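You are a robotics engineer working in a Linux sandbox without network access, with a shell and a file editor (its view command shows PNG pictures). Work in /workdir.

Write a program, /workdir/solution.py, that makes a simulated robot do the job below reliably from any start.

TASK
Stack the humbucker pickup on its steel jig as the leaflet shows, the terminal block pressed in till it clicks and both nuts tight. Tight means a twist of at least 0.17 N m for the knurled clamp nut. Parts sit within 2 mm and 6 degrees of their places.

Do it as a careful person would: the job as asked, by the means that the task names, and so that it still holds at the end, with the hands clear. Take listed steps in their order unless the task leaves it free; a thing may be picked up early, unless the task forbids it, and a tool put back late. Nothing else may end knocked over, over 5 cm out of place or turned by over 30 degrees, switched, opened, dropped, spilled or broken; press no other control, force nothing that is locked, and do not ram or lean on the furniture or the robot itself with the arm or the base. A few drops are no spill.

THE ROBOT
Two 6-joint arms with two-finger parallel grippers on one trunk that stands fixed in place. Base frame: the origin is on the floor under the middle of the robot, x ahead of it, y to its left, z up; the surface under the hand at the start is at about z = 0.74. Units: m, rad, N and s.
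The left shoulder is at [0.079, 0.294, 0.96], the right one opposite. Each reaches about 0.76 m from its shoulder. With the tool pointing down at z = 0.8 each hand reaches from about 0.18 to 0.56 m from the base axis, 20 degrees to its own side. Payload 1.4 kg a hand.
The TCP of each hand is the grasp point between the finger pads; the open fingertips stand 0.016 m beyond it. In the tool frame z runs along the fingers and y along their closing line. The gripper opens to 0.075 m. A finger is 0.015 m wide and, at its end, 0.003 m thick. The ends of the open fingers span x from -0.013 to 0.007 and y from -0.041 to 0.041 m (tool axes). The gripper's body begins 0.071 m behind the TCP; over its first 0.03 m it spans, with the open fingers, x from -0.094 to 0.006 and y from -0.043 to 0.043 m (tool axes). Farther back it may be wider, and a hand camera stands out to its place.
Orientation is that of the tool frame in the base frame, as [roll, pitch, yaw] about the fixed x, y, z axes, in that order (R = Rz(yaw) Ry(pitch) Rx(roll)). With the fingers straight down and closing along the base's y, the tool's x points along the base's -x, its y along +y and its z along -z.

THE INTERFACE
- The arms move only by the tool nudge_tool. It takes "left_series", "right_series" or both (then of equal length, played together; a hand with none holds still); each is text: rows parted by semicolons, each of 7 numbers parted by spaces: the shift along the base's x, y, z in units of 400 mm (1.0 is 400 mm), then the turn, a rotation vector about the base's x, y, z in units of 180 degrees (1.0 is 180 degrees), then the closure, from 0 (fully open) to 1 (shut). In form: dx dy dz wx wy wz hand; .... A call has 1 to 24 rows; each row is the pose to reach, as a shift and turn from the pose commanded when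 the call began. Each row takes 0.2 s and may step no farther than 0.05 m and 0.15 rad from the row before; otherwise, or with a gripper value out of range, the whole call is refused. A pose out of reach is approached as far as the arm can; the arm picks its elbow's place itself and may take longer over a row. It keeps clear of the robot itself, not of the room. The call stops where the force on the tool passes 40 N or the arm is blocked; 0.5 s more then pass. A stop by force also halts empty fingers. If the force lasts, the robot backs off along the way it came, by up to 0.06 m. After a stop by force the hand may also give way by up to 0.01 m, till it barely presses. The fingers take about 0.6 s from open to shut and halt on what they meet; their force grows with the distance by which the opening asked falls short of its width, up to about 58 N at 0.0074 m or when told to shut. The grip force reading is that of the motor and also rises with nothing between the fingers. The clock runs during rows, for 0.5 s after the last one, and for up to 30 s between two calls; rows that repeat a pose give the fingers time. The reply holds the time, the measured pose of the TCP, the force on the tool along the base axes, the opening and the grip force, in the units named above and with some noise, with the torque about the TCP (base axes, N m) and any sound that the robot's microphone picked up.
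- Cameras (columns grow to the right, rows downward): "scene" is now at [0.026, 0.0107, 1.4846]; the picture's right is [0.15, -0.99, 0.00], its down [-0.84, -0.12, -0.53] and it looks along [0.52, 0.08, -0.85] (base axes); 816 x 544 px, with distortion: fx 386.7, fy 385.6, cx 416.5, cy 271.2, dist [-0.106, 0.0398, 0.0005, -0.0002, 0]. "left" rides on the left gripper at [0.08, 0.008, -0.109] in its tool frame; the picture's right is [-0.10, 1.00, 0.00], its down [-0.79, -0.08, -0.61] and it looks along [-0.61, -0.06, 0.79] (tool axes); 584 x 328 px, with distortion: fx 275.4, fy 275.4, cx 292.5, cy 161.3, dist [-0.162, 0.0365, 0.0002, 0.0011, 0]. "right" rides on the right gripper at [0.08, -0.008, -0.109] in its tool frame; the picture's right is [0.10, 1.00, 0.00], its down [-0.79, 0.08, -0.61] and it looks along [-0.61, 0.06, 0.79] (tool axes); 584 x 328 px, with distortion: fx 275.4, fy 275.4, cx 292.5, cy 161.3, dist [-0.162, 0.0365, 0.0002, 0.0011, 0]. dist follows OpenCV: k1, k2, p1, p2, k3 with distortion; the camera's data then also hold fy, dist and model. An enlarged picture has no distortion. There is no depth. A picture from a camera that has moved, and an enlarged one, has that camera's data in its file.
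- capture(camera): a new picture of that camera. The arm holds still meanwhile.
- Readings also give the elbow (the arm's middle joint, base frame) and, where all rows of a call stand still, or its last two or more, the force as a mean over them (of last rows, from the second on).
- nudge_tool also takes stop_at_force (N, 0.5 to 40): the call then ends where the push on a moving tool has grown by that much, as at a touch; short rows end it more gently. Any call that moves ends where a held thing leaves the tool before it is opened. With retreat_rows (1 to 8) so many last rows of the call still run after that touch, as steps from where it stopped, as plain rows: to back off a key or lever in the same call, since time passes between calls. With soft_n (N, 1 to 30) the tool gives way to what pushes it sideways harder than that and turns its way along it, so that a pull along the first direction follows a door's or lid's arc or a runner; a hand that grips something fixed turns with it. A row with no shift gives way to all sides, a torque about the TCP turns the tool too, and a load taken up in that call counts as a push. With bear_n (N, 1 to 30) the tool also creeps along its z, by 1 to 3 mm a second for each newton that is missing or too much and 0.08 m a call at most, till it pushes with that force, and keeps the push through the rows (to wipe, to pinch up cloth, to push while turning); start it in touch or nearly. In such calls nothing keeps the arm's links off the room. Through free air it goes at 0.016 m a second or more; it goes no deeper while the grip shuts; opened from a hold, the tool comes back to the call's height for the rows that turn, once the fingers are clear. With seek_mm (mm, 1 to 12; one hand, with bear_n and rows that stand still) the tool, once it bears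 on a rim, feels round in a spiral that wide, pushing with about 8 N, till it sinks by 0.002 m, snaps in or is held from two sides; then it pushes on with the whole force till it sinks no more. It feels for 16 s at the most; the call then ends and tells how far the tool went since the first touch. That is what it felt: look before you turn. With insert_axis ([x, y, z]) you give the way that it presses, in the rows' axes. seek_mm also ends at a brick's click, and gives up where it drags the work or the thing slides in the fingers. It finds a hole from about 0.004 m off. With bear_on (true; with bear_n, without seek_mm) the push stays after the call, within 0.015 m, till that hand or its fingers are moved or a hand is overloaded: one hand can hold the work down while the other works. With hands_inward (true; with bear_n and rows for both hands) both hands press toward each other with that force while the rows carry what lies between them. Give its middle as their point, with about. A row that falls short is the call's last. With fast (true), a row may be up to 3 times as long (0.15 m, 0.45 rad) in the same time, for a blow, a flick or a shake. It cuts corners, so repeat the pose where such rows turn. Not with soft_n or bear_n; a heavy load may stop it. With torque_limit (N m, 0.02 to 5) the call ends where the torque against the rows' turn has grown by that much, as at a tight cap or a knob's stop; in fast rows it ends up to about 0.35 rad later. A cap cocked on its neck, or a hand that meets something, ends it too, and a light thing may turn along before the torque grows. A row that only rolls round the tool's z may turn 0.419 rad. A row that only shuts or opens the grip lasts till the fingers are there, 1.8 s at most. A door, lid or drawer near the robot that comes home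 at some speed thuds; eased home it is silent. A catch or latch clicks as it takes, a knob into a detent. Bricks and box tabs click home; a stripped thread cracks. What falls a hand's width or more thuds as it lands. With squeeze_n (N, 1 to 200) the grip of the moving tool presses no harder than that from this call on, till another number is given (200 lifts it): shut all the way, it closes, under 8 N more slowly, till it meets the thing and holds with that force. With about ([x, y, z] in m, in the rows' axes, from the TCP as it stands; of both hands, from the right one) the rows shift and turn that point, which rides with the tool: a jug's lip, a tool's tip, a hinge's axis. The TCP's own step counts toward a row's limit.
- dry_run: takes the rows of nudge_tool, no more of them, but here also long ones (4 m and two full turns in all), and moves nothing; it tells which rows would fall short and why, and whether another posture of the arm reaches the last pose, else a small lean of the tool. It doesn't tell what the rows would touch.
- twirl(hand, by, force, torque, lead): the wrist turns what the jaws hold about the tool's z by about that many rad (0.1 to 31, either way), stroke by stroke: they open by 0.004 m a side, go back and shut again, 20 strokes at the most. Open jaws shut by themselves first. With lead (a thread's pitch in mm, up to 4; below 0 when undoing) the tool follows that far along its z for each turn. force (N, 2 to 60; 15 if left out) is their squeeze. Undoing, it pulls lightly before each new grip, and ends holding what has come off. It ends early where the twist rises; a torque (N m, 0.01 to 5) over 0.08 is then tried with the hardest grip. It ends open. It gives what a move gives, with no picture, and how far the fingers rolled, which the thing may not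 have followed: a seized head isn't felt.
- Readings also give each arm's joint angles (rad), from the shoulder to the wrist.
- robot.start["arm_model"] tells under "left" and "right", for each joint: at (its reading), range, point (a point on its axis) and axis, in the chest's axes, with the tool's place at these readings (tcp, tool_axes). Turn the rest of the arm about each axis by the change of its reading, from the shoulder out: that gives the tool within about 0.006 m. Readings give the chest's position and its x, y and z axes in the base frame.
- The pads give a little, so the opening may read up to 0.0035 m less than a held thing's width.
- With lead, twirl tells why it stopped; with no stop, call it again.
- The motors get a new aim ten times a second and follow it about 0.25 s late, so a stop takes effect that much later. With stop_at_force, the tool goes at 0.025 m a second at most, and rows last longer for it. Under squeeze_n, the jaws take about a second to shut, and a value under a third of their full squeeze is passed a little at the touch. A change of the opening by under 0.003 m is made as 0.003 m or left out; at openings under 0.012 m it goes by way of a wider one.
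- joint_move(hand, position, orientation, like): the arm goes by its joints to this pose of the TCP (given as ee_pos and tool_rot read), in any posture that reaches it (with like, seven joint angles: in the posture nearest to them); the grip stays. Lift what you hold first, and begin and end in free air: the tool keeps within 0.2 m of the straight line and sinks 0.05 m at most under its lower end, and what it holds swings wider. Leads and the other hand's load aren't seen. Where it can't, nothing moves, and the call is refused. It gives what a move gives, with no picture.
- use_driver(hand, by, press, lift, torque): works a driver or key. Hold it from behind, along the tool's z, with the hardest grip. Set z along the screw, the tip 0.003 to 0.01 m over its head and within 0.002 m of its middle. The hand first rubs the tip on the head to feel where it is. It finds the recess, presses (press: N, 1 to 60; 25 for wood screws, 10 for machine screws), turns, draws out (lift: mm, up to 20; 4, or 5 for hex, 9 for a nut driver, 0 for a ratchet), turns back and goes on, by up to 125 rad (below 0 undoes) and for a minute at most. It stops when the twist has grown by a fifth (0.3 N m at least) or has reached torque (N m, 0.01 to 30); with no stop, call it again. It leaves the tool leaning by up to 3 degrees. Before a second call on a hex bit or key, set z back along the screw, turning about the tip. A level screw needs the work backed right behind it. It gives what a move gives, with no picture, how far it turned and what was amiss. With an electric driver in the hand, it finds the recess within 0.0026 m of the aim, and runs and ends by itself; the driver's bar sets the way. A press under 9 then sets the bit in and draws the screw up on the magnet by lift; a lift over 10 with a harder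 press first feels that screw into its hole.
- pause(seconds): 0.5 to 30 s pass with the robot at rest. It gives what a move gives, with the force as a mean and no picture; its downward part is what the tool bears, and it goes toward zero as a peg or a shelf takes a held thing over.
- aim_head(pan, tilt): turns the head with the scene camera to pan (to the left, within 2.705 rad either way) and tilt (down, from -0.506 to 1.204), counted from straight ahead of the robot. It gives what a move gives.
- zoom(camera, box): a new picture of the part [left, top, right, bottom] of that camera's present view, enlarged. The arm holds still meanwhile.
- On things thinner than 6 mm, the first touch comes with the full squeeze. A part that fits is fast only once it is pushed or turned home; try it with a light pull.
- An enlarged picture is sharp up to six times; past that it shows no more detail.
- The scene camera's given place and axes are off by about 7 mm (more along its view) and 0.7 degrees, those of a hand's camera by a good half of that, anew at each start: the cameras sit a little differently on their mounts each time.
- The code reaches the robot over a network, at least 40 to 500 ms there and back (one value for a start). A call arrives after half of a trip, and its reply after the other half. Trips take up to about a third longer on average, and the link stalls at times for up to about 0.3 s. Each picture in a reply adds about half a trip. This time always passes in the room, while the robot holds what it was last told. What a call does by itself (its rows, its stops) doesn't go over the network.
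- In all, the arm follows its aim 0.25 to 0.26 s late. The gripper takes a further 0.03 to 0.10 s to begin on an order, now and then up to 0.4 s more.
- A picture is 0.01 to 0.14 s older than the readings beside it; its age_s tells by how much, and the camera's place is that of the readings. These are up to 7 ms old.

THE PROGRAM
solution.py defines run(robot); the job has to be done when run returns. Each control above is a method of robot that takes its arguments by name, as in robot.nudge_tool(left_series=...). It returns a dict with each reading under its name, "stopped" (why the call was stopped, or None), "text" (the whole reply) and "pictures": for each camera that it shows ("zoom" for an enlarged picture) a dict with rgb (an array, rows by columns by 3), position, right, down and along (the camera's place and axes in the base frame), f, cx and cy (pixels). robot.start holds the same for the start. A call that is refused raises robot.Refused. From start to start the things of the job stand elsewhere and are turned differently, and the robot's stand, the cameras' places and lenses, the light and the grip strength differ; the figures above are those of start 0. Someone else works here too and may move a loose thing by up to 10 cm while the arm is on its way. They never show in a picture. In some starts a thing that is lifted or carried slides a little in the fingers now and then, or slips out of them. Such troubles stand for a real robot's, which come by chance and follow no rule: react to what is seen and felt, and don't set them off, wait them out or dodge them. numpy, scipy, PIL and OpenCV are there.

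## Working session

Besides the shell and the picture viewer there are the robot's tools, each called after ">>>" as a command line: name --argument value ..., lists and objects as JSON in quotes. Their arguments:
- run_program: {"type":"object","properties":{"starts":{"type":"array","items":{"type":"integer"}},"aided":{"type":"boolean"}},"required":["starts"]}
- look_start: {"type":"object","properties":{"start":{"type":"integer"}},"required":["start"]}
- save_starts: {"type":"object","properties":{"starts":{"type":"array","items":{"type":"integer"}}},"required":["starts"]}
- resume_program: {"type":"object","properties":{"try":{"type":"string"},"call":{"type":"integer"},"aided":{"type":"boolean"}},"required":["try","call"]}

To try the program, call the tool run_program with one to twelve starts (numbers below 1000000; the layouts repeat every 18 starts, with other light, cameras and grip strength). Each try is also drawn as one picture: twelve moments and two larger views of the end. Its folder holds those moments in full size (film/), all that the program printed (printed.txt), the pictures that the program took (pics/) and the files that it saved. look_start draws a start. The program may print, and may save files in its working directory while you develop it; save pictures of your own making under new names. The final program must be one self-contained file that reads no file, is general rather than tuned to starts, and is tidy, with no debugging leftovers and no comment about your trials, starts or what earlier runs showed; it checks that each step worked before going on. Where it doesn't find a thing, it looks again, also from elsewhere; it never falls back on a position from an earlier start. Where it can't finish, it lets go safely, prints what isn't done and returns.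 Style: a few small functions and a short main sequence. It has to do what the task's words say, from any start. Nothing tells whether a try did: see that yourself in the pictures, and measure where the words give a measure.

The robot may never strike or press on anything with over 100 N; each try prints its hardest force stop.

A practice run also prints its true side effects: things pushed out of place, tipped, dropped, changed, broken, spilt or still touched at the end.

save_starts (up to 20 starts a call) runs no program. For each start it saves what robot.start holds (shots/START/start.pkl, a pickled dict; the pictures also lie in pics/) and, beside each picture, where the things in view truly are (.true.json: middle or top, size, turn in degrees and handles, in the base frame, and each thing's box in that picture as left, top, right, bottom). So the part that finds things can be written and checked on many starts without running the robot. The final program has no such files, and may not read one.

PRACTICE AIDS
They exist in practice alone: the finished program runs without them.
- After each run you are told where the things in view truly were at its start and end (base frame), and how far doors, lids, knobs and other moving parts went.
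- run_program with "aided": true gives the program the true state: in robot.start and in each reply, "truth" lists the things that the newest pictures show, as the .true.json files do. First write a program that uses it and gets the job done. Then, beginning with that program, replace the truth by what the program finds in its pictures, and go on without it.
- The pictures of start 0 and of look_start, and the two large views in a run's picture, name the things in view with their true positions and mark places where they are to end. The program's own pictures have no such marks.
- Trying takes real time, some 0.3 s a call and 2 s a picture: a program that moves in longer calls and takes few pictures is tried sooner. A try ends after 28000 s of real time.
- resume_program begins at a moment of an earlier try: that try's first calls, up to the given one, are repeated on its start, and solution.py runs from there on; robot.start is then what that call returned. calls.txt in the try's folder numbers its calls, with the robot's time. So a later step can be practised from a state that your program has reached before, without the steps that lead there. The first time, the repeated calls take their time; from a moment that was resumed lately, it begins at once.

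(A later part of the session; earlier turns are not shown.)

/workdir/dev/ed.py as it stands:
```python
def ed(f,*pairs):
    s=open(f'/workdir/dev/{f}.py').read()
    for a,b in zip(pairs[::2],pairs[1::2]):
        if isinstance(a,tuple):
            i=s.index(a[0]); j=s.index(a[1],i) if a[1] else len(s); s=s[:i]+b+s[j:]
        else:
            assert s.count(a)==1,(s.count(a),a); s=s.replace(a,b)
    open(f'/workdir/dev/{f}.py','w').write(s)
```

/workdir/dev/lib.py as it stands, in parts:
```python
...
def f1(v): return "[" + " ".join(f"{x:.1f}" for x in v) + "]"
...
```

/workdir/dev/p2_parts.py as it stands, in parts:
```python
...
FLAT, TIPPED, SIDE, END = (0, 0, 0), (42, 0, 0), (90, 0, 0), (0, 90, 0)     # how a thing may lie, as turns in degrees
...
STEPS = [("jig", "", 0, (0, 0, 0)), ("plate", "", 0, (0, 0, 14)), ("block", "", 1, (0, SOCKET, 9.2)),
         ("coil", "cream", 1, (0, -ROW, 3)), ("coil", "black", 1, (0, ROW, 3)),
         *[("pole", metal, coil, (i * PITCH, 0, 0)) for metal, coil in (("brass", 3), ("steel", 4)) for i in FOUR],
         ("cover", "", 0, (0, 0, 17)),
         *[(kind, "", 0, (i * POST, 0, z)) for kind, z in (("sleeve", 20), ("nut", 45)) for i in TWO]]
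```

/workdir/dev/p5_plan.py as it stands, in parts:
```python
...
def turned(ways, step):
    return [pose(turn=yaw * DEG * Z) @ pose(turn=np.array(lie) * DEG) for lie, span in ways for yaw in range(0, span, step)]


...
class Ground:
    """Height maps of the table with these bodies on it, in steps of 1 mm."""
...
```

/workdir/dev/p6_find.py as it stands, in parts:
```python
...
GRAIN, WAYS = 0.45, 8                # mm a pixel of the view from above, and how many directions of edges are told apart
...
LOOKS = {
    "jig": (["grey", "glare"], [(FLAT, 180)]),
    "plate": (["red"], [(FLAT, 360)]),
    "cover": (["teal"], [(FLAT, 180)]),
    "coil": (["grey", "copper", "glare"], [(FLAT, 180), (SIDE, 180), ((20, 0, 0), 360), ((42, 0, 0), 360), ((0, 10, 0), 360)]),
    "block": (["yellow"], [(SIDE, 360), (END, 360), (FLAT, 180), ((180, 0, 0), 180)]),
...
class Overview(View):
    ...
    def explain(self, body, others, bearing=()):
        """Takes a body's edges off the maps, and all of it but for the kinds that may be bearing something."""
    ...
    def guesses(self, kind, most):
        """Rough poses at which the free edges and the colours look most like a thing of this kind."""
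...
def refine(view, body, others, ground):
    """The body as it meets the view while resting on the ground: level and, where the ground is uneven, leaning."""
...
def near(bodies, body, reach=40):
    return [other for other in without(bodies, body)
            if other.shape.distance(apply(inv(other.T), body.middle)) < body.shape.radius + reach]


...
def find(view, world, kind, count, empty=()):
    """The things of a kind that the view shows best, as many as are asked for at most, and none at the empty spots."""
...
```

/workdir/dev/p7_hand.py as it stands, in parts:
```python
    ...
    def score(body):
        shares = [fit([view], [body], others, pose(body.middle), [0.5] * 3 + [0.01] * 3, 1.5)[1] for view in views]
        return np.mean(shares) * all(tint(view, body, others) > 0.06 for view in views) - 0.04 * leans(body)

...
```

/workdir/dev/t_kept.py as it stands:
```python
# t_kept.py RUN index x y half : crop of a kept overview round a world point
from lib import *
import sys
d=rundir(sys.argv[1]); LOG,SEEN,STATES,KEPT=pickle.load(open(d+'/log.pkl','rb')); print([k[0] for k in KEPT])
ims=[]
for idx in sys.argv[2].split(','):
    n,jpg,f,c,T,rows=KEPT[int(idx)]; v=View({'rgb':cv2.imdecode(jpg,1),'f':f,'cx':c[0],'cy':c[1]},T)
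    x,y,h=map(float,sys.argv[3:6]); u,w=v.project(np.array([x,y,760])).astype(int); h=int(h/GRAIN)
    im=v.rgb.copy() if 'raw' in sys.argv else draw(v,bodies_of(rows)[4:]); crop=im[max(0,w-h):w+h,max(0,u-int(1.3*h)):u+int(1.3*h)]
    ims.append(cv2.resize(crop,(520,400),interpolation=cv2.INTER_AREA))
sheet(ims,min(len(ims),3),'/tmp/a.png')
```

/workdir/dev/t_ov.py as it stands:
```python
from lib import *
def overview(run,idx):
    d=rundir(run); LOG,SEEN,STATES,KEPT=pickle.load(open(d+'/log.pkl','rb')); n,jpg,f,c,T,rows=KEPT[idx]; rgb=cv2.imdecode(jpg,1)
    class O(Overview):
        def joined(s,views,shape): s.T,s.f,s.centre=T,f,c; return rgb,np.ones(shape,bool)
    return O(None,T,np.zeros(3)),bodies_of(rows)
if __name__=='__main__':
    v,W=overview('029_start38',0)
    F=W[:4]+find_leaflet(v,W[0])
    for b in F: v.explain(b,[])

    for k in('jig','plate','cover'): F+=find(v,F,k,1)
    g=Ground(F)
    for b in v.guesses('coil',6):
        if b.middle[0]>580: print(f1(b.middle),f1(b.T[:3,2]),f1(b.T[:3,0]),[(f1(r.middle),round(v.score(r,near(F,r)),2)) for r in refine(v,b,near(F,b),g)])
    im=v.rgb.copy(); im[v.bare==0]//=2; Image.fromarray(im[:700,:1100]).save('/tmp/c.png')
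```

```bash
cd /workdir/dev; cat p3_vision.py
```

```text
# ---------------------------------------------------------------- fitting shapes to pictures

class View:
    """An enlarged picture, its camera's pose and its colour gradients."""

    def __init__(self, picture, T, white=215):
        self.T, self.rgb, self.f, self.white = T, picture["rgb"], picture["f"], white
        self.centre = np.array([picture["cx"], picture["cy"]])
        self.size = np.array(self.rgb.shape[1::-1])
        tone = cv2.GaussianBlur(np.log(self.rgb + np.float32(25)), (0, 0), 1.0)
        self.gx, self.gy = cv2.Sobel(tone, -1, 1, 0, scale=1 / 8), cv2.Sobel(tone, -1, 0, 1, scale=1 / 8)
        self.grain = max(0.002, float(np.percentile(norm(self.gx[::4, ::4]), 35)))

    @property
    def eye(self):
        return self.T[:3, 3]

    @property
    def projection(self):
        return np.array([[self.f, 0, self.centre[0]], [0, self.f, self.centre[1]], [0, 0, 1]]) @ self.T[:3, :3].T

    def project(self, points):
        c = (points - self.eye) @ self.T[:3, :3]
        return c[..., :2] / np.maximum(c[..., 2:], 1) * self.f + self.centre

    def ray(self, pixels):
        flat = (np.asarray(pixels) - self.centre) / self.f
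        return np.concatenate([flat, np.ones_like(flat[..., :1])], -1) @ self.T[:3, :3].T

    def on_level(self, pixels, z):
        ray = self.ray(pixels)
        return self.eye + ray * ((z - self.eye[2]) / ray[..., 2:])

    def shows(self, pixels, border=3):
        return ((pixels > border) & (pixels < self.size - 1 - border)).all(-1)

    def sample(self, image, pixels):
        flat = pixels.astype(np.float32).reshape(len(pixels), -1, 2)
        return cv2.remap(image, flat, None, cv2.INTER_LINEAR).reshape(*pixels.shape[:-1], -1)

    def contrast(self, pixels, normals):
        """How strongly an edge with these normals shows at these pixels."""
        gx, gy = self.sample(self.gx, pixels), self.sample(self.gy, pixels)
        nx, ny = normals[..., :1], normals[..., 1:]
        return (norm(gx * nx + gy * ny) - 0.8 * norm(gx * ny - gy * nx)).clip(0)

    def belief(self, contrast, faint=0.008):
        return contrast ** 2 / (contrast ** 2 + (3 * self.grain) ** 2 + faint ** 2)


def camera_pose(picture):
    T = frame(1000 * np.array(picture["position"]), picture["right"], picture["down"], picture["along"])
    return pose(T[:3, 3], turn_of(T))


def outline(view, bodies, others=(), most=700):
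    """The bodies' edge points that the view should show, with their pixels and normals in the picture."""
    points, tangents, lengths = [], [], []
    for body in bodies:
        seen = body.shape.facing(apply(inv(body.T), view.eye))
        points.append(apply(body.T, body.shape.points[seen]))
        tangents.append(body.shape.tangents[seen] @ body.T[:3, :3].T)
        lengths.append(body.shape.lengths[seen])
    points, tangents, lengths = np.vstack(points), np.vstack(tangents), np.concatenate(lengths)
    pixels = view.project(points)
    along = view.project(points + tangents) - pixels
    spans = np.cumsum(norm(along) * lengths * view.shows(pixels))
    keep = np.flatnonzero(np.diff(spans // max(2.5, spans[-1] / most), prepend=0))
    keep = keep[in_sight(view, points[keep], [*bodies, *others], bodies)]
    return points[keep], pixels[keep], unit(along[keep])[:, ::-1] * [1, -1]


def in_sight(view, points, bodies, exact=()):
    """The indices of the points that none of the bodies hides."""
    keep = np.arange(len(points))
    for body in bodies:
        to_body = inv(body.T)
        margin = 0.4 if body.kind == "finger" and body not in exact else -0.2
        keep = keep[~body.shape.hides(apply(to_body, points[keep]), apply(to_body, view.eye), margin)]
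    return keep


def support(view, pixels, normals, faint=0.008):
    """For each edge point, how well the picture bears it out, from 0 to 1."""
    if not len(pixels):
        return np.zeros(0)
    line = pixels[:, None] + np.arange(-3, 4)[:, None] * normals[:, None]
    contrast = view.contrast(line, normals[:, None])
    top = contrast[:, 2:5].max(1)
    return view.belief(top, faint) * (top >= 0.9 * contrast.max(1))


def best_shift(view, pixels, normals, reach):
    """The shift in the picture, within the reach, that lays the edge points best on edges."""
    few = slice(None, None, max(1, len(pixels) // 160))
    shift = np.zeros(2)
    for span, step in ((reach, max(2, reach / 14)), (max(2, reach / 14), max(1, reach / 42))):
        side = np.arange(-span, span + 0.01, step)
        shifts = shift + np.stack(np.meshgrid(side, side), -1).reshape(-1, 2)
        score = view.belief(view.contrast(pixels[few, None] + shifts, normals[few, None])).mean(0)
        shift = shifts[np.argmax(score * (1 - 0.12 * (norm(shifts) / reach) ** 2))]
    return shift


def edge_offsets(view, pixels, normals, reach):
    """Along each normal, the edges that the picture has: their offsets and how much each is to be believed."""
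    steps = np.arange(-reach - 1, reach + 2.0)
    c = view.contrast(pixels[:, None] + steps[:, None] * normals[:, None], normals[:, None])
    a, b, c = c[:, :-2], c[:, 1:-1], c[:, 2:]
    offsets = steps[1:-1] + np.clip(0.5 * (a - c) / (a - 2 * b + c - 1e-9), -0.5, 0.5)
    return offsets, ((b > a) & (b >= c)) * view.belief(b) * (b / (b.max(1, keepdims=True) + 1e-9)) ** 0.5


def fit(views, bodies, others, pivot, spread, search=0, reaches=(9, 5, 3)):
    """Moves the bodies as one till their edges meet those in the views.

    The spread tells how far they may be off along and about the pivot's axes, the search how many mm sideways
    they are first looked for. Returns the motion and the share of the edges that were found."""
    spin = np.r_[0, 0, 0, bodies[0].T[:3, 2] @ pivot[:3, :3]] * (len(bodies) == 1 and bodies[0].kind in ("pole", "sleeve", "nut"))
    prior, change, share = np.diag(np.array(spread, float) ** -2) + 1e6 * np.outer(spin, spin), np.zeros(6), 0.0
    for turn, reach in enumerate(reaches):
        moved = pivot @ pose(change[:3], change[3:])
        now = [b.at(moved @ inv(pivot) @ b.T) for b in bodies]
        rows = []
        for view in views:
            points, pixels, normals = outline(view, now, others)
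            if len(points) < 8:
                continue
            nudges = [moved @ pose(d[:3], d[3:]) @ inv(moved) for d in np.eye(6) * 1e-3]
            slopes = np.stack([((view.project(apply(n, points)) - pixels) * normals).sum(1) for n in nudges], 1) * 1e3
            shift = np.zeros(2)
            if search and turn == 0:
                shift = best_shift(view, pixels, normals, search * view.f / np.median(norm(points - view.eye)))
            offsets, beliefs = edge_offsets(view, pixels + shift, normals, reach)
            rows.append((slopes, offsets + (normals @ shift)[:, None], beliefs, normals @ shift))
        if not rows:
            return np.eye(4), 0.0
        slopes, offsets, beliefs, guess = (np.concatenate(part) for part in zip(*rows))
        index = np.arange(len(slopes))
        for width in np.geomspace(0.7 * reach, 0.3 * reach, 4):
            weights = beliefs * np.exp(-0.5 * ((offsets - guess[:, None]) / width) ** 2)
            pick = weights.argmax(1)
            weighted = slopes.T * weights[index, pick] / (width ** 2 * max(1, len(slopes) / 150))
            step = np.linalg.solve(weighted @ slopes + prior, weighted @ offsets[index, pick] - prior @ change)
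            guess = slopes @ step
        change += step
        share = float(((beliefs > 0.3) & (np.abs(offsets - guess[:, None]) < 1.5)).any(1).mean())
    return pivot @ pose(change[:3], change[3:]) @ inv(pivot), share
```

```bash
cd /workdir/dev; export OMP_NUM_THREADS=1 OPENBLAS_NUM_THREADS=1; grep -n "^17 nut\|^[0-9]* 17 nut\|^[0-9]* 16 nut" ../runs/030_start117/said.txt; awk '/ 17 nut/{f=1} f{print; n++} n>34{exit}' ../runs/030_start117/said.txt | cut -c1-200; python t_kept.py 030_start117 0,3,4 579 109 40 raw
```

```text
266:532 16 nut  at [529.6 181.3 756.9] left cost 2 tilt 2 skew 0 rest False
285:573 16 nut  at [586.9 -53.8 756.9] right cost 5 tilt 32 skew 0 rest False
[13, 81, 118, 573, 783, 796, 806, 816, 829, 839, 849, 862, 872, 882, 895, 905, 915, 928, 938, 948, 961, 971, 981, 994, 1004, 1014, 1027, 1037, 1047, 1060]
```

View /tmp/a.png

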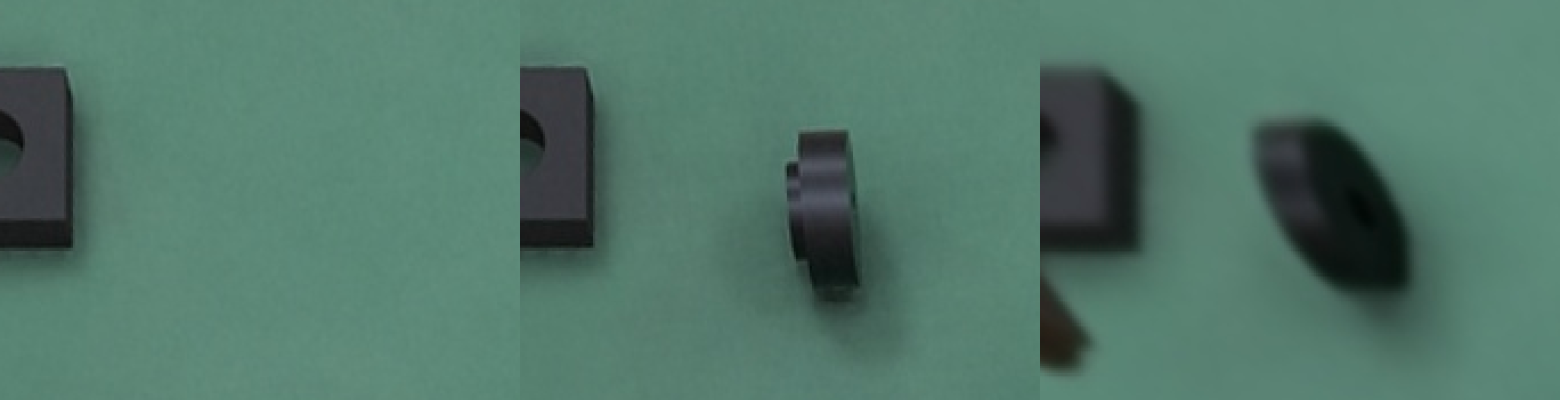

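```bash
cd /workdir/dev; export OMP_NUM_THREADS=1 OPENBLAS_NUM_THREADS=1
python - <<'E'
from ed import ed
ed('p6_find', '''"nut": (["dark"], [(FLAT, 1)]),''', '''"nut": (["dark"], [(FLAT, 1), (SIDE, 360)]),''',
   '''(FLAT, 180), ((180, 0, 0), 180)]),''', '''(FLAT, 180), (OVER, 180)]),''')
ed('p2_parts', '''FLAT, TIPPED, SIDE, END = (0, 0, 0), (42, 0, 0), (90, 0, 0), (0, 90, 0)     # how a thing may lie, as turns in degrees''',
   '''FLAT, TIPPED, SIDE, OVER, END = (0, 0, 0), (42, 0, 0), (90, 0, 0), (180, 0, 0), (0, 90, 0)      # how a thing may lie, in degrees''')
ed('p5_plan', '''ROUND, [(FLAT, 1)], 3, 0, 5, 4.6, 4.5)''', '''ROUND, [(FLAT, 1), (SIDE, 360)], 3, 0, 5, 4.6, 4.5)''')
ed('p7_hand', '''turned([*LOOKS[part.kind][1], ((68, 0, 0), 360)], 30)''', '''turned([*LOOKS[part.kind][1], (OVER, 1) if part.kind == "nut" else ((68, 0, 0), 360)], 30)''')
E
cat > t_nut.py <<'E'
from t_ov import *
import time
for run,idxs in (('030_start117',(3,4,5,6)),):
  for idx in idxs:
    v,W=overview(run,idx)
    W=[b for b in W]
    for b in W: v.explain(b,near(W,b))
    t=time.time(); F=find(v,W,'nut',2); print(idx,[(f1(b.middle),f1(b.T[:3,2]),round(b.score,2)) for b in F],round(time.time()-t,1))
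E
python t_nut.py; cat t_find.py | head -40; cat t_plan.py | head -40
```

```text
3 [] 0.8
4 [] 2.1
5 [('[575.6 98.9 763.4]', '[-0.1 1.0 0.0]', np.float64(0.42))] 2.9
6 [] 0.7
from lib import *
import sys,time
COUNTS={'jig':1,'plate':1,'cover':1,'coil':2,'block':1,'nut':2,'sleeve':2,'pole':8}
NAMES={'jig':'potting jig','plate':'pickup base plate','cover':'pickup cover','coil':'pickup coil','nut':'knurled clamp nut','sleeve':'clamp sleeve','pole':'pole piece'}
def go(s):
    t0=time.time(); d,ps=survey(s); T=truth(s)
    pl=[t for t in T if t['name']=='pickup base plate'][0]['centre']; mid=np.array([pl[0]*1000+80,pl[1]*1000-220,751])
    vs=[View(p,camera_pose(p)) for p in ps]; cam=type('C',(),{'zoom':lambda s,T,P:vs.pop(0)})(); v=Overview(cam,vs[0].T,mid); W=find_board(v); L=find_leaflet(v,W[0]); W+=L
    for b in W: v.explain(b,[])
    out=f'{s} '
    for k,n in COUNTS.items():
        t=time.time(); F=find(v,W,k,n); W+=F
        off=W[0].T[:3,3]-[pl[0]*1000+94,pl[1]*1000-220,751]; G=pose([pl[0]*1000+94,pl[1]*1000-220,751],-np.pi/2*Z)@inv(W[0].T)
        out+=f'|{k[:2]} '+' '.join(f'{b.score*100:.0f}'+(f'{b.colour[0]}{b.val*100:.0f}' if b.kind=='coil' else b.colour[:1]) for b in F)+(f' ({F[-1].second*100:.0f})' if F else '')+(' MISSING' if len(F)<n else '')+(f' {time.time()-t:.0f}s' if 't' in sys.argv else '')
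    bad=[]; crops=[]
    for t in T:
        k=[k for k,n in NAMES.items() if n==t['name']]
        if k:
            e=min([apply(G,b.middle)-1000*np.array(t['centre']) for b in W if b.kind==k[0]]+[np.ones(3)*99],key=norm)
            if norm(e)>3: crops.append(v.project(apply(inv(G),1000*np.array(t['centre']))).astype(int)); bad.append(f"{k[0]}{[int(1000*c) for c in t['centre']]}t{t['tilt']}{f1(e)}")
    print(out,f'{time.time()-t0:.0f}s',*bad,sep='  ',flush=True)
    pickle.dump([(b.kind,b.T,b.shape.solids if b.kind=='leaflet' else b.colour) for b in W],open(f'/tmp/w{s}.pkl','wb'))
    im=cv2.resize(v.rgb,None,fx=2,fy=2,interpolation=cv2.INTER_CUBIC)
    for b in W[4:]: draw(v,[b],near(W,b),2,im)
    Image.fromarray(im).save(f'/tmp/f{s}.png'); pickle.dump((v.rgb,v.f,v.centre,v.T),open(f'/tmp/v{s}.pkl','wb'))
    return [cv2.putText(np.ascontiguousarray(im[max(0,2*y-140):2*y+140,max(0,2*x-140):2*x+140]),str(s),(2,14),0,.5,(255,255,0)) for x,y in crops]
if __name__=='__main__':
    from multiprocessing import Pool
    cv2.setNumThreads(1)
    with Pool(2) as p: ims=sum(p.map(go,[int(a) for a in sys.argv[1:] if a.isdigit()] or range(18),1),[])
    if ims: sheet(ims[:21],min(7,len(ims)),'/tmp/a.png')
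from lib import *
import sys,time
class A:
    parked=False; failures=[]
    def __init__(s,y): s.base=np.array([60,y,960.]); s.side='L' if y>0 else 'R'
    mount=pose([80,0,-109])
    def margin(s,T): return joints(s.base,T)[1]
def world(s):
    return [Body(k,T,Shape(c,step=20)) if k=='leaflet' else Body(k,T,colour=c) for k,T,c in pickle.load(open(f'/workdir/dev/worlds/w{s}.pkl','rb'))]
def tilt(T): return f'{np.arctan2(-T[2,0],-T[2,2])/DEG:.0f}'+(f'/{np.arcsin(T[2,1])/DEG:.0f}' if abs(T[2,1])>.1 else '')
def cost(arms,W,b,goal):
    return plan(arms,W,b,goal)[0]
def go(s,flip=False):
    arms=[A(300),A(-300)]; W=world(s); jig=[b for b in W if b.kind=='jig'][0]; t0=time.time()
    pl=[t for t in truth(s) if t['name']=='pickup base plate'][0]['centre']; G=pose([pl[0]*1000+94,pl[1]*1000-220,751],-np.pi/2*Z)@inv(W[0].T)
    for b in W: b.T=G@b.T
    if (jig.T[0,1]<0)!=flip: jig.T=jig.T@HALF_TURN[1]
    done=[jig]; out=f'{s}{"f" if flip else ""}: '
    for kind,col,gd,at in STEPS[1:]:
        goal=done[gd].T@pose(at); part=min([b for b in W if b.kind==kind and b.colour==col and b not in done],key=lambda b:cost(arms,W,b,goal)); txt=kind[:2]+col[:1]
        for n in range(4):
            plan.cost,_,arm,T,g,skew,rest=plan(arms,W,part,goal)
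            if np.isinf(plan.cost): txt+=f' FAIL{f1(part.middle)}{f1(part.T[:3,0])}'; break
            txt+=f' {arm.side}{tilt(T)}'+(f's{skew/DEG:.0f}' if skew else '')+(f'c{plan.cost:.0f}' if n==0 else '')
            if rest is None:
                txt+='>'+tilt(grip_costs(arms,Ground(without(W,part)),kind,goal,HANDLING[kind].drop)[1][arms.index(arm),g])
                break
            side=on_its_side(part); part.T=rest
            if side: part.T=about(part.middle,-part.T[:3,0]*42*DEG)@part.T; part.T[2,3]+=740-part.corners[:,2].min(); txt+='T'
        part.T=goal; done.append(part)
        if n or 'FAIL' in txt or plan.cost>6: out+=txt+' | '
    return out+f'{time.time()-t0:.0f}s'
if __name__=='__main__':
    from multiprocessing import Pool
    with Pool(2) as p: print(*p.starmap(go,[(int(a.rstrip('f')),'f' in a) for a in sys.argv[1:]] or [(s,False) for s in range(18)],1),sep='\n')
```

```bash
cd /workdir/dev; export OMP_NUM_THREADS=1 OPENBLAS_NUM_THREADS=1; cat > t_nut.py <<'E'
from t_ov import *
import time
for run,idxs in (('030_start117',(3,4,5,6)),):
  for idx in idxs:
    v,W=overview(run,idx)
    print(idx,[b.kind for b in W if b.kind=='nut'],[f1(b.middle) for b in W if b.kind=='nut'])
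    for b in W: v.explain(b,near(W,b))
    G=v.guesses('nut',6); g=Ground(W)
    for b in G: print('  ',f1(b.middle),f1(b.T[:3,2]),[(f1(r.middle),f1(r.T[:3,2]),round(v.score(r,near(W,r)),2)) for r in refine(v,b,near(W,b),g)])
E
python t_nut.py; sed -n 266,300p ../runs/030_start117/said.txt | cut -c1-200
```

```text
3 ['nut'] ['[586.9 -53.8 756.9]']
   [428.3 67.1 763.4] [1.0 0.0 0.0] [('[423.3 66.8 777.4]', '[1.0 0.0 0.0]', np.float64(0.15)), ('[422.8 67.0 777.6]', '[1.0 -0.0 0.1]', np.float64(0.11))]
   [420.5 10.0 763.4] [-0.8 0.6 0.0] [('[414.3 9.2 772.4]', '[-0.9 0.4 -0.0]', np.float64(0.03)), ('[414.2 8.9 772.9]', '[-0.9 0.4 -0.0]', np.float64(-0.03))]
   [425.7 75.7 763.4] [-0.7 0.7 0.0] [('[418.9 74.5 777.4]', '[-0.6 0.8 -0.0]', np.float64(0.06)), ('[419.0 74.6 777.3]', '[-0.6 0.8 -0.0]', np.float64(-0.01))]
   [430.0 11.8 763.4] [-1.0 0.0 0.0] [('[421.3 8.5 777.4]', '[-1.0 0.2 -0.0]', np.float64(0.14)), ('[421.4 8.0 777.4]', '[-1.0 0.2 -0.0]', np.float64(0.14))]
   [429.2 -6.4 763.4] [-0.9 -0.5 0.0] [('[421.2 -5.9 777.4]', '[-0.7 -0.7 0.0]', np.float64(0.09)), ('[421.1 -6.1 777.5]', '[-0.8 -0.7 0.0]', np.float64(0.04))]
   [422.2 -2.9 763.4] [1.0 -0.1 0.0] [('[414.5 -2.2 775.4]', '[1.0 -0.0 0.0]', np.float64(0.05)), ('[414.5 -2.5 775.4]', '[1.0 0.0 0.0]', np.float64(0.05))]
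   [427.8 -7.5 756.9] [0.0 0.0 1.0] [('[419.6 -6.2 770.9]', '[-0.0 0.0 1.0]', np.float64(0.05)), ('[420.2 -7.2 772.1]', '[-0.1 -0.2 1.0]', np.float64(-0.01))]
   [430.4 74.4 756.9] [0.0 0.0 1.0] [('[424.2 72.8 770.8]', '[0.0 0.0 1.0]', np.float64(0.08)), ('[423.7 72.3 772.3]', '[0.2 0.1 1.0]', np.float64(0.04))]
   [429.5 15.4 756.9] [0.0 0.0 1.0] [('[422.9 15.1 770.9]', '[0.0 0.0 1.0]', np.float64(0.12)), ('[422.7 14.9 771.3]', '[0.0 0.0 1.0]', np.float64(0.05))]
   [436.6 -6.7 756.9] [0.0 0.0 1.0] [('[429.3 -6.9 770.9]', '[-0.0 -0.0 1.0]', np.float64(0.13)), ('[429.3 -6.8 775.3]', '[-0.5 0.0 0.9]', np.float64(0.06))]
   [428.6 5.7 756.9] [0.0 0.0 1.0] [('[423.3 5.9 770.9]', '[0.0 0.0 1.0]', np.float64(0.07)), ('[422.6 5.6 771.9]', '[0.1 -0.0 1.0]', np.float64(0.02))]
   [441.9 71.7 756.9] [0.0 0.0 1.0] [('[429.3 66.4 782.4]', '[0.0 -0.0 1.0]', np.float64(0.11)), ('[429.2 66.5 782.1]', '[0.0 -0.1 1.0]', np.float64(0.05))]
4 ['nut'] ['[470.7 107.1 797.9]']
   [560.9 176.9 763.4] [-0.9 0.5 0.0] [('[558.6 175.0 763.4]', '[-0.9 0.4 -0.0]', np.float64(0.05))]
   [705.8 294.4 763.4] [0.9 -0.5 0.0] [('[722.8 308.8 752.4]', '[0.5 -0.8 -0.0]', np.float64(0.0))]
   [556.8 169.4 763.4] [-0.9 0.5 0.0] [('[554.6 166.8 763.4]', '[-0.9 0.5 -0.0]', np.float64(0.06))]
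   [431.0 77.5 763.4] [-0.9 0.5 0.0] [('[424.2 61.9 778.8]', '[-0.9 0.3 -0.0]', np.float64(0.18)), ('[425.4 62.7 778.2]', '[-0.9 0.4 -0.1]', np.float64(0.2))]
   [685.1 284.5 763.4] [-0.7 0.7 0.0] [('[700.3 302.0 752.4]', '[-0.8 0.6 0.0]', np.float64(0.12))]
   [691.7 291.9 763.4] [-0.7 0.7 0.0] [('[709.0 311.4 752.4]', '[-0.8 0.5 0.0]', np.float64(0.11))]
   [429.8 -3.1 756.9] [0.0 0.0 1.0] [('[424.7 -8.8 770.9]', '[0.0 -0.0 1.0]', np.float64(0.08)), ('[424.2 -10.2 772.9]', '[0.2 -0.2 1.0]', np.float64(0.06))]
   [593.4 198.6 756.9] [0.0 0.0 1.0] [('[592.5 197.9 756.9]', '[-0.0 -0.0 1.0]', np.float64(0.12))]
   [599.5 207.3 756.9] [0.0 0.0 1.0] [('[599.6 205.7 756.9]', '[0.0 -0.0 1.0]', np.float64(0.1))]
   [438.4 -0.5 756.9] [0.0 0.0 1.0] [('[429.4 -10.4 776.1]', '[-0.0 -0.0 1.0]', np.float64(0.09)), ('[426.3 -6.7 775.9]', '[0.6 -0.2 0.7]', np.float64(0.13))]
   [429.8 99.0 756.9] [0.0 0.0 1.0] [('[423.1 87.2 770.8]', '[0.0 -0.0 1.0]', np.float64(0.08)), ('[423.5 83.0 772.7]', '[-0.3 0.1 1.0]', np.float64(0.06))]
   [426.3 106.0 756.9] [0.0 0.0 1.0] [('[420.6 96.2 770.8]', '[0.0 -0.0 1.0]', np.float64(0.08)), ('[420.8 96.6 772.2]', '[-0.0 -0.2 1.0]', np.float64(0.03))]
5 ['nut'] ['[470.7 107.1 797.9]']
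   [568.9 100.3 763.4] [0.1 1.0 0.0] [('[575.6 98.9 763.4]', '[-0.1 1.0 0.0]', np.float64(0.42))]
   [583.9 -55.3 763.4] [0.7 0.7 0.0] [('[583.1 -54.5 763.4]', '[0.8 0.5 0.0]', np.float64(0.19))]
   [607.2 -108.5 763.4] [-0.9 -0.5 0.0] [('[607.9 -110.7 763.4]', '[-0.9 -0.4 0.0]', np.float64(0.14))]
   [641.3 -195.9 763.4] [0.8 0.6 0.0] [('[652.6 -209.0 752.4]', '[0.8 0.6 0.0]', np.float64(0.13)), ('[652.1 -209.4 752.8]', '[0.8 0.5 0.2]', np.float64(0.05))]
   [629.6 -81.1 763.4] [-0.7 -0.7 0.0] [('[631.5 -81.5 763.4]', '[-0.7 -0.7 -0.0]', np.float64(0.17))]
   [578.0 100.9 756.9] [0.0 0.0 1.0] [('[577.9 102.2 756.9]', '[0.0 0.0 1.0]', np.float64(0.14))]
   [616.3 -71.1 763.4] [-0.6 -0.8 0.0] [('[617.4 -72.8 763.4]', '[-0.7 -0.7 0.0]', np.float64(0.1))]
   [633.5 -149.9 756.9] [0.0 0.0 1.0] [('[634.1 -149.2 756.9]', '[0.0 0.0 1.0]', np.float64(0.09)), ('[631.9 -147.4 759.4]', '[-0.2 0.3 0.9]', np.float64(0.08))]
   [643.1 -169.9 756.9] [0.0 0.0 1.0] [('[655.3 -181.9 745.9]', '[0.0 0.0 1.0]', np.float64(0.08)), ('[652.8 -179.4 747.2]', '[-0.2 -0.1 1.0]', np.float64(0.03))]
   [597.9 -70.9 756.9] [0.0 0.0 1.0] [('[596.6 -70.9 756.9]', '[-0.0 0.0 1.0]', np.float64(0.09))]
   [579.7 94.0 756.9] [0.0 0.0 1.0] [('[579.9 94.2 756.9]', '[0.0 0.0 1.0]', np.float64(0.18))]
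   [673.4 -257.5 756.9] [0.0 0.0 1.0] [('[685.3 -271.7 745.9]', '[0.0 -0.0 1.0]', np.float64(0.06))]
6 ['nut'] ['[470.9 107.3 797.9]']
   [430.2 11.8 763.4] [-1.0 0.0 0.0] [('[421.8 11.3 777.4]', '[-1.0 0.1 0.0]', np.float64(0.12)), ('[425.4 8.2 777.9]', '[-1.0 -0.0 -0.1]', np.float64(0.11))]
   [424.1 16.1 763.4] [0.8 0.6 0.0] [('[416.5 14.0 777.3]', '[0.9 0.4 0.0]', np.float64(0.07)), ('[416.4 14.0 777.3]', '[0.9 0.4 -0.0]', np.float64(0.07))]
   [428.5 -2.9 763.4] [1.0 0.0 0.0] [('[421.9 -2.9 777.5]', '[1.0 -0.1 0.0]', np.float64(0.11)), ('[423.0 -2.9 777.6]', '[1.0 -0.1 0.1]', np.float64(0.09))]
   [423.3 4.0 763.4] [0.8 0.6 0.0] [('[416.6 2.2 777.3]', '[0.9 0.4 0.0]', np.float64(0.07)), ('[416.5 1.8 777.4]', '[0.9 0.4 0.0]', np.float64(0.07))]
   [428.5 -11.6 763.4] [1.0 0.2 0.0] [('[420.7 -8.7 777.5]', '[0.9 0.4 0.0]', np.float64(0.11)), ('[420.3 -7.2 777.5]', '[0.9 0.5 0.0]', np.float64(0.05))]
   [420.6 -5.5 763.4] [1.0 -0.3 0.0] [('[414.1 -6.3 775.4]', '[1.0 -0.2 0.0]', np.float64(0.04)), ('[414.4 -5.4 776.2]', '[1.0 -0.0 0.2]', np.float64(-0.01))]
   [429.7 11.9 756.9] [0.0 0.0 1.0] [('[423.0 11.6 770.9]', '[0.0 0.0 1.0]', np.float64(0.08)), ('[422.4 11.2 771.9]', '[0.0 0.1 1.0]', np.float64(0.03))]
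   [429.7 -10.2 756.9] [0.0 0.0 1.0] [('[422.7 -9.8 770.9]', '[-0.0 -0.0 1.0]', np.float64(0.09)), ('[422.5 -9.6 771.5]', '[-0.1 0.0 1.0]', np.float64(0.04))]
   [427.9 2.2 756.9] [0.0 0.0 1.0] [('[421.7 2.3 770.9]', '[0.0 -0.0 1.0]', np.float64(0.04)), ('[422.7 2.6 771.7]', '[-0.1 -0.1 1.0]', np.float64(0.02))]
   [442.1 -5.8 756.9] [0.0 0.0 1.0] [('[429.4 -5.9 776.1]', '[0.0 -0.0 1.0]', np.float64(0.14)), ('[429.1 -5.7 775.8]', '[0.1 -0.0 1.0]', np.float64(0.08))]
   [429.7 19.8 756.9] [0.0 0.0 1.0] [('[423.5 20.4 771.8]', '[-0.0 0.0 1.0]', np.float64(0.08)), ('[422.6 19.8 773.7]', '[0.2 0.1 1.0]', np.float64(0.06))]
   [435.9 2.2 756.9] [0.0 0.0 1.0] [('[426.8 1.9 770.9]', '[0.0 0.0 1.0]', np.float64(0.08)), ('[422.6 4.6 772.6]', '[0.2 -0.1 1.0]', np.float64(0.03))]
532 16 nut  at [529.6 181.3 756.9] left cost 2 tilt 2 skew 0 rest False
535  pick 0.81 0.99 tint 0.82  part [-0.0 -0.0 -0.0][0.0 -0.0 0.0] err [-1.3 -5.3 -0.0][0.7 2.0 -1.4] miss [1.5 -0.8 21.2][-0.5 0.5 0.1]
537  pick 0.00 0.98 tint 0.81  part [-0.0 0.0 -0.0][-0.0 0.0 -0.0] err [-1.5 -6.0 0.5][0.7 2.0 -1.4] miss [-0.1 -0.3 1.5][0.0 -0.1 -0.2]
538  closed 23.0 of 24.8 force 56.5 moved [-0.0 0.0 1.4][0.0 -0.1 -0.2]
543  wide 0.81 0.85 stack [-0.1 -0.1 0.0][0.0 -0.0 -0.2] err [-5.3 -4.1 -0.2][1.0 1.4 -1.5] miss [0.8 0.6 20.9][0.2 0.0 0.3]
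543   hold 0.96 [0.4 0.5 -1.1][0.8 -0.1 -0.0] tries (0.0, 0, 1)
545   close 0.79 hold 0.94 [-0.1 0.3 0.1][0.3 -0.1 -0.0] err [-5.3 -5.0 -0.7][1.0 1.4 -1.5]
545  hover miss [-0.5 -0.3 3.7][0.4 0.1 -0.0]
548   close 0.74 hold 0.89 [-0.0 -0.5 -0.4][0.6 -0.1 -0.0] err [-5.4 -5.2 -0.9][1.0 1.4 -1.5]
548  stir 3 miss [-1.9 0.4 -3.5][1.1 0.3 -0.2]
550   close 0.68 hold 0.95 [0.1 0.1 0.1][0.6 -0.1 -0.0] err [-4.6 -5.7 -1.1][1.0 1.4 -1.5]
550  stir 4 miss [1.4 0.1 -4.0][1.4 0.0 0.0]
555  placed 0.21 tint 0.07 off [-0.1 0.2 2.0][-0.2 -0.1 0.0]
559  placed 0.28 tint 0.04 off [0.1 0.6 -0.0][-0.2 -0.1 0.0]
563  placed 0.32 tint 0.06 off [1.6 0.1 5.0][-0.2 0.3 0.0]
563 TROUBLE 16: it is not to be seen in its place
563 checkpoint 16
573 stack 0.81
573 survey nu0.89
573 16 nut  at [586.9 -53.8 756.9] right cost 5 tilt 32 skew 0 rest False
577  pick 0.82 0.99 tint 0.55  part [0.0 0.0 -0.0][0.0 -0.0 -0.0] err [-4.1 -19.0 -9.7][0.2 4.4 -1.1] miss [-1.2 -2.0 21.0][0.2 0.3 0.3]
579  touched -0.4
581  pick 0.00 0.94 tint 0.40  part [-0.1 -0.0 0.0][0.0 -0.0 -0.0] err [-3.7 -19.0 -10.3][0.2 4.4 -1.1] miss [1.0 0.5 0.5][0.2 -0.3 0.1]
582  closed 22.1 of 24.8 force 55.7 moved [1.1 0.8 0.3][0.2 -0.5 0.1]
586  wide 0.86 0.82 stack [0.1 -0.1 0.0][0.0 -0.0 0.1] err [-0.5 -23.6 -12.5][-1.7 3.9 -0.9] miss [-2.1 -3.4 18.0][-0.5 0.4 0.3]
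586   hold 0.99 [0.3 0.1 -0.6][0.1 -0.2 0.0] tries (0.0, 0, 1)
588   close 0.50 hold 0.85 [-0.1 0.3 0.2][0.2 -0.3 0.0] err [-0.4 -24.1 -13.0][-1.7 3.9 -0.9]
588  hover miss [-0.4 -0.5 4.2][0.1 -0.3 -0.1]
591   close 0.54 hold 0.93 [0.0 0.0 0.0][0.1 -0.1 -0.0] err [0.3 -24.0 -11.7][-1.7 3.9 -0.9]
591  stir 3 miss [-1.7 -1.9 -1.3][-0.5 0.7 0.0]
593   close 0.64 hold 0.91 [0.1 0.1 0.2][0.3 -0.4 -0.0] err [-0.0 -23.4 -11.4][-1.7 3.9 -0.9]
593  stir 4 miss [1.5 0.8 -1.5][0.2 -0.2 0.1]
595   close 0.56 hold 0.93 [0.1 0.1 0.2][0.3 -0.4 -0.0] err [1.2 -24.9 -11.6][-1.7 3.9 -0.9]
595  stir 4.5 miss [0.4 -0.3 -1.3][0.7 -0.6 0.0]
597   close 0.46 hold 0.95 [0.0 0.0 0.0][0.2 -0.2 -0.0] err [-0.7 -24.7 -13.9][-1.7 3.9 -0.9]
```

```bash
cd /workdir/dev; export OMP_NUM_THREADS=1 OPENBLAS_NUM_THREADS=1
python - <<'E'
from ed import ed
ed('p6_find', '''min(np.ptp(shape.corners, axis=0)[:2]) / GRAIN / 2)''', '''min(np.ptp(shape.corners, axis=0)[:3 if kind == "nut" else 2]) / GRAIN / 2)''')
E
cat > t_nut.py <<'E'
from t_ov import *
import time
for run,idxs in (('030_start117',(3,4,5,6,7,8,9)),):
  for idx in idxs:
    v,W=overview(run,idx)
    for b in W: v.explain(b,near(W,b))
    t=time.time(); G=v.guesses('nut',4); g=Ground(W)
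    R=sorted([(round(float(v.score(r,near(W,r))),2),f1(r.middle),f1(r.T[:3,2])) for b in G for r in refine(v,b,near(W,b),g)])[::-1]
    print(idx,R[:3],round(time.time()-t,1))
E
python t_nut.py
```

```text
3 [(0.55, '[574.3 100.4 763.4]', '[0.0 -1.0 -0.0]'), (0.31, '[566.1 100.2 763.4]', '[0.2 -1.0 -0.0]'), (0.12, '[578.6 106.8 756.9]', '[0.0 -0.0 1.0]')] 0.4
4 [(0.25, '[573.8 100.2 763.4]', '[0.1 -1.0 -0.0]'), (0.14, '[426.3 -7.5 777.4]', '[-1.0 -0.2 -0.0]'), (0.12, '[700.3 302.0 752.4]', '[-0.8 0.6 0.0]')] 2.0
5 [(0.42, '[576.0 98.9 763.4]', '[-0.1 1.0 0.0]'), (0.22, '[570.2 100.3 763.4]', '[-0.0 1.0 0.0]'), (0.19, '[583.1 -54.5 763.4]', '[0.8 0.5 0.0]')] 3.2
6 [(0.56, '[574.4 100.4 763.4]', '[0.1 -1.0 -0.0]'), (0.29, '[566.3 100.2 763.4]', '[0.2 -1.0 -0.0]'), (0.15, '[579.1 96.1 756.9]', '[0.0 0.0 1.0]')] 0.4
7 [(0.27, '[574.3 100.5 763.4]', '[0.1 -1.0 -0.0]'), (0.16, '[425.2 64.0 777.4]', '[-0.9 0.4 -0.0]'), (0.14, '[425.3 64.1 777.4]', '[-0.9 0.4 -0.0]')] 1.9
8 [(0.4, '[576.2 98.6 763.4]', '[-0.1 1.0 0.0]'), (0.13, '[582.8 101.7 756.9]', '[0.0 0.0 1.0]'), (0.12, '[573.5 103.1 756.9]', '[-0.0 -0.0 1.0]')] 3.1
9 [(0.55, '[574.4 100.5 763.4]', '[0.1 -1.0 -0.0]'), (0.3, '[569.5 99.9 763.4]', '[0.1 -1.0 0.0]'), (0.15, '[579.5 96.1 756.9]', '[0.0 -0.0 1.0]')] 0.4
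```

```bash
cd /workdir/dev; grep -n '"nut"' p*.py | cut -c1-190
```

```text
p2_parts.py:42:    "nut": Shape([rod(12.4, 2.3, 11.7), rod(8, 0, 2.3)], through(2.75, 0, 11.7)),
p2_parts.py:56:         *[(kind, "", 0, (i * POST, 0, z)) for kind, z in (("sleeve", 20), ("nut", 45)) for i in TWO]]
p3_vision.py:120:    spin = np.r_[0, 0, 0, bodies[0].T[:3, 2] @ pivot[:3, :3]] * (len(bodies) == 1 and bodies[0].kind in ("pole", "sleeve", "nut"))
p5_plan.py:49:    "nut": Handling(grips(24.8, Y, [(0, 0, 9, 0)], 2.5), ROUND, [(FLAT, 1), (SIDE, 360)], 3, 0, 5, 4.6, 4.5),
p6_find.py:16:    "nut": (["dark"], [(FLAT, 1), (SIDE, 360)]),
p6_find.py:134:        width = int(min(np.ptp(shape.corners, axis=0)[:3 if kind == "nut" else 2]) / GRAIN / 2)
p7_hand.py:45:    ground, turns = Ground(others), turned([*LOOKS[part.kind][1], (OVER, 1) if part.kind == "nut" else ((68, 0, 0), 360)], 30)
p7_hand.py:277:        if arm.held.kind == "nut" and size == 3:    # it sinks so little that this is counted from where it has rested
p7_hand.py:358:    loose, fits = part.kind in ("sleeve", "nut"), []
p8_nut.py:32:        shot(view, others + [nut] + arm.own(), "nut"); say(f"  nut {share:.2f} tint {tint(view, nut, others + arm.own()):.2f} {f6(offset(goal, motion @ nut.T))} err {f6(arm.erro
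p9_job.py:193:            self.slack = self.stack[-1].kind == "nut"
```

```bash
cd /workdir/dev; export OMP_NUM_THREADS=1 OPENBLAS_NUM_THREADS=1; cat build.py smoke.py | cut -c1-260
python - <<'E'
from ed import ed
ed('p9_job', '''                self.loose += find(view, self.world, kind, count, [spot for of, spot in self.empty if of == kind])
''', '''                found = find(view, self.world, kind, count, [spot for of, spot in self.empty if of == kind])
                for part in found:      # it takes a close look to tell which way up a nut has fallen
                    if kind == "nut" and (part.T[2, 2] < 0.9 or STEPS[len(self.stack)][0] == "nut"):
                        part.score = min(part.score, 0.4)
                self.loose += found
''')
E
```

```text
# build.py [final] [stop=N] [from=RUN:CALL] [extra pieces...]
import sys,pickle,glob,base64,zlib,re
args=sys.argv[1:]; opt=dict(a.split('=') for a in args if '=' in a); extra=[a for a in args if '=' not in a and a!='final']
src=''.join(open(f).read() for f in sorted(glob.glob('/workdir/dev/p[0-9]_*.py')))
if 'final' in args:
    src=''.join(l for l in src.splitlines(True) if not l.rstrip().endswith('#D'))
else:
    resume=''
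    if 'from' in opt:
        r,n=opt['from'].split(':'); S=pickle.load(open(sorted(glob.glob(f'/workdir/runs/{r}*'))[0]+'/log.pkl','rb'))[2]
        resume=base64.b64encode(zlib.compress(pickle.dumps([S[int(n)]]))).decode()
    src+=open('/workdir/dev/dbg.py').read().replace('%STOP%',opt.get('stop','99')).replace('%RESUME%',repr(resume))
    src+=''.join(open(f'/workdir/dev/{p}.py').read() for p in extra)
compile(src,'s','exec'); open('/workdir/solution.py','w').write(src); print(len(src.split('\n')),'lines')
# runs solution.py against a kinematic fake with all vision stubbed: catches plain programming errors
import sys,pickle,numpy as np,cv2
from lib import rundir
src=open('/workdir/solution.py').read(); G={'__name__':'s'}; exec(compile(src,'solution.py','exec'),G); globals().update({k:v for k,v in G.items() if not k.startswith('__')})
start=pickle.load(open('/workdir/shots/0/start.pkl','rb')); layout=sys.argv[1]; rng=np.random.default_rng(int(sys.argv[2]) if sys.argv[2:] else 0); flaky=float(sys.argv[3]) if sys.argv[3:] else 0
class Refused(Exception): pass
class R:
    Refused=Refused; start=start
    def __init__(s):
        s.T={a:pose(1000*np.array(start[a+'_ee_pos']))@frame((0,0,0),*Rotation.from_euler('xyz',start[a+'_tool_rot']).as_matrix().T) for a in('left','right')}; s.w={'left':75,'right':75}; s.t=0; s.n=0
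    def reply(s,**k):
        r={'stopped':None,'text':'','t':s.t,'heard':'snap'*(s.n%40==0),**k}; s.n+=1
        for a,T in s.T.items(): r.update({a+'_ee_pos':T[:3,3]/1000,a+'_tool_rot':Rotation.from_matrix(T[:3,:3]).as_euler('xyz'),a+'_gripper_width':s.w[a]/1000,a+'_grasp_force':0,a+'_contact_force':[0,0,0],a+'_moment':[0,0,rng.random()*.5]})
        return r
    def nudge_tool(s,**k):
        a='left' if 'left_series' in k else 'right'; rows=np.array([r.split() for r in k[a+'_series'].split(';')],float); assert len(rows)<=24
        P=[s.T[a]]+[shifted(s.T[a],r[:6]*np.repeat([400,np.pi],3)) for r in rows]
        for p,q in zip(P,P[1:]): d=offset(p,q); assert norm(d[:3])<50 and norm(d[3:])<.15,d
        s.T[a]=P[-1]; s.t+=.2*len(rows)+.8; arm=[x for x in B[0].arms if x.side==a][0]; s.w[a]=max(75*(1-rows[-1,6]),arm.width*(rows[-1,6]==1))
        if 'torque_limit' in k and rng.random()<.3: return s.reply(stopped='the torque has grown')
        return s.reply()
    def aim_head(s,**k): return s.reply()
    def pause(s,**k): return s.reply()
    def capture(s,camera): return s.reply(pictures=start['pictures'])
    def zoom(s,camera,box): p=start['pictures'][camera]; return s.reply(pictures={'zoom':p})
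B=[]; init=Bench.__init__
def i2(s,r): B.append(s); init(s,r)
Bench.__init__=i2
def survey(s):
    for a in s.arms: a.park()
    W=[Body(k,T,Shape(c,step=20)) if k=='leaflet' else Body(k,T,colour=c) for k,T,c in pickle.load(open(f'/workdir/dev/worlds/w{layout}.pkl','rb'))]
    s.fixed=W[:5]; s.stack=s.stack or W[5:6]; s.loose=s.loose or W[6:]
Bench.survey=survey
G['fit']=lambda *a,**k:(np.eye(4),0.9 if rng.random()>flaky else 0.2); G['tint']=lambda *a:.9; G['white_of']=lambda r:215; G['save']=lambda:0; Arm.calibrate=lambda s:0
G['checkpoint']=lambda *a:0
G['get_round_']=G['get_round']
G['get_round']=lambda *a:G['get_round_'](*a)*0+rng.random()*3
look=Arm.look
def l2(s,*a):
    v=look(s,*a); s.sag*=0; return v
Arm.look=l2
Arm.pressing=lambda s,T,f,a=0: pose(-f*Z/0.45)@s.aim_for(T)
G['run'](R())
```

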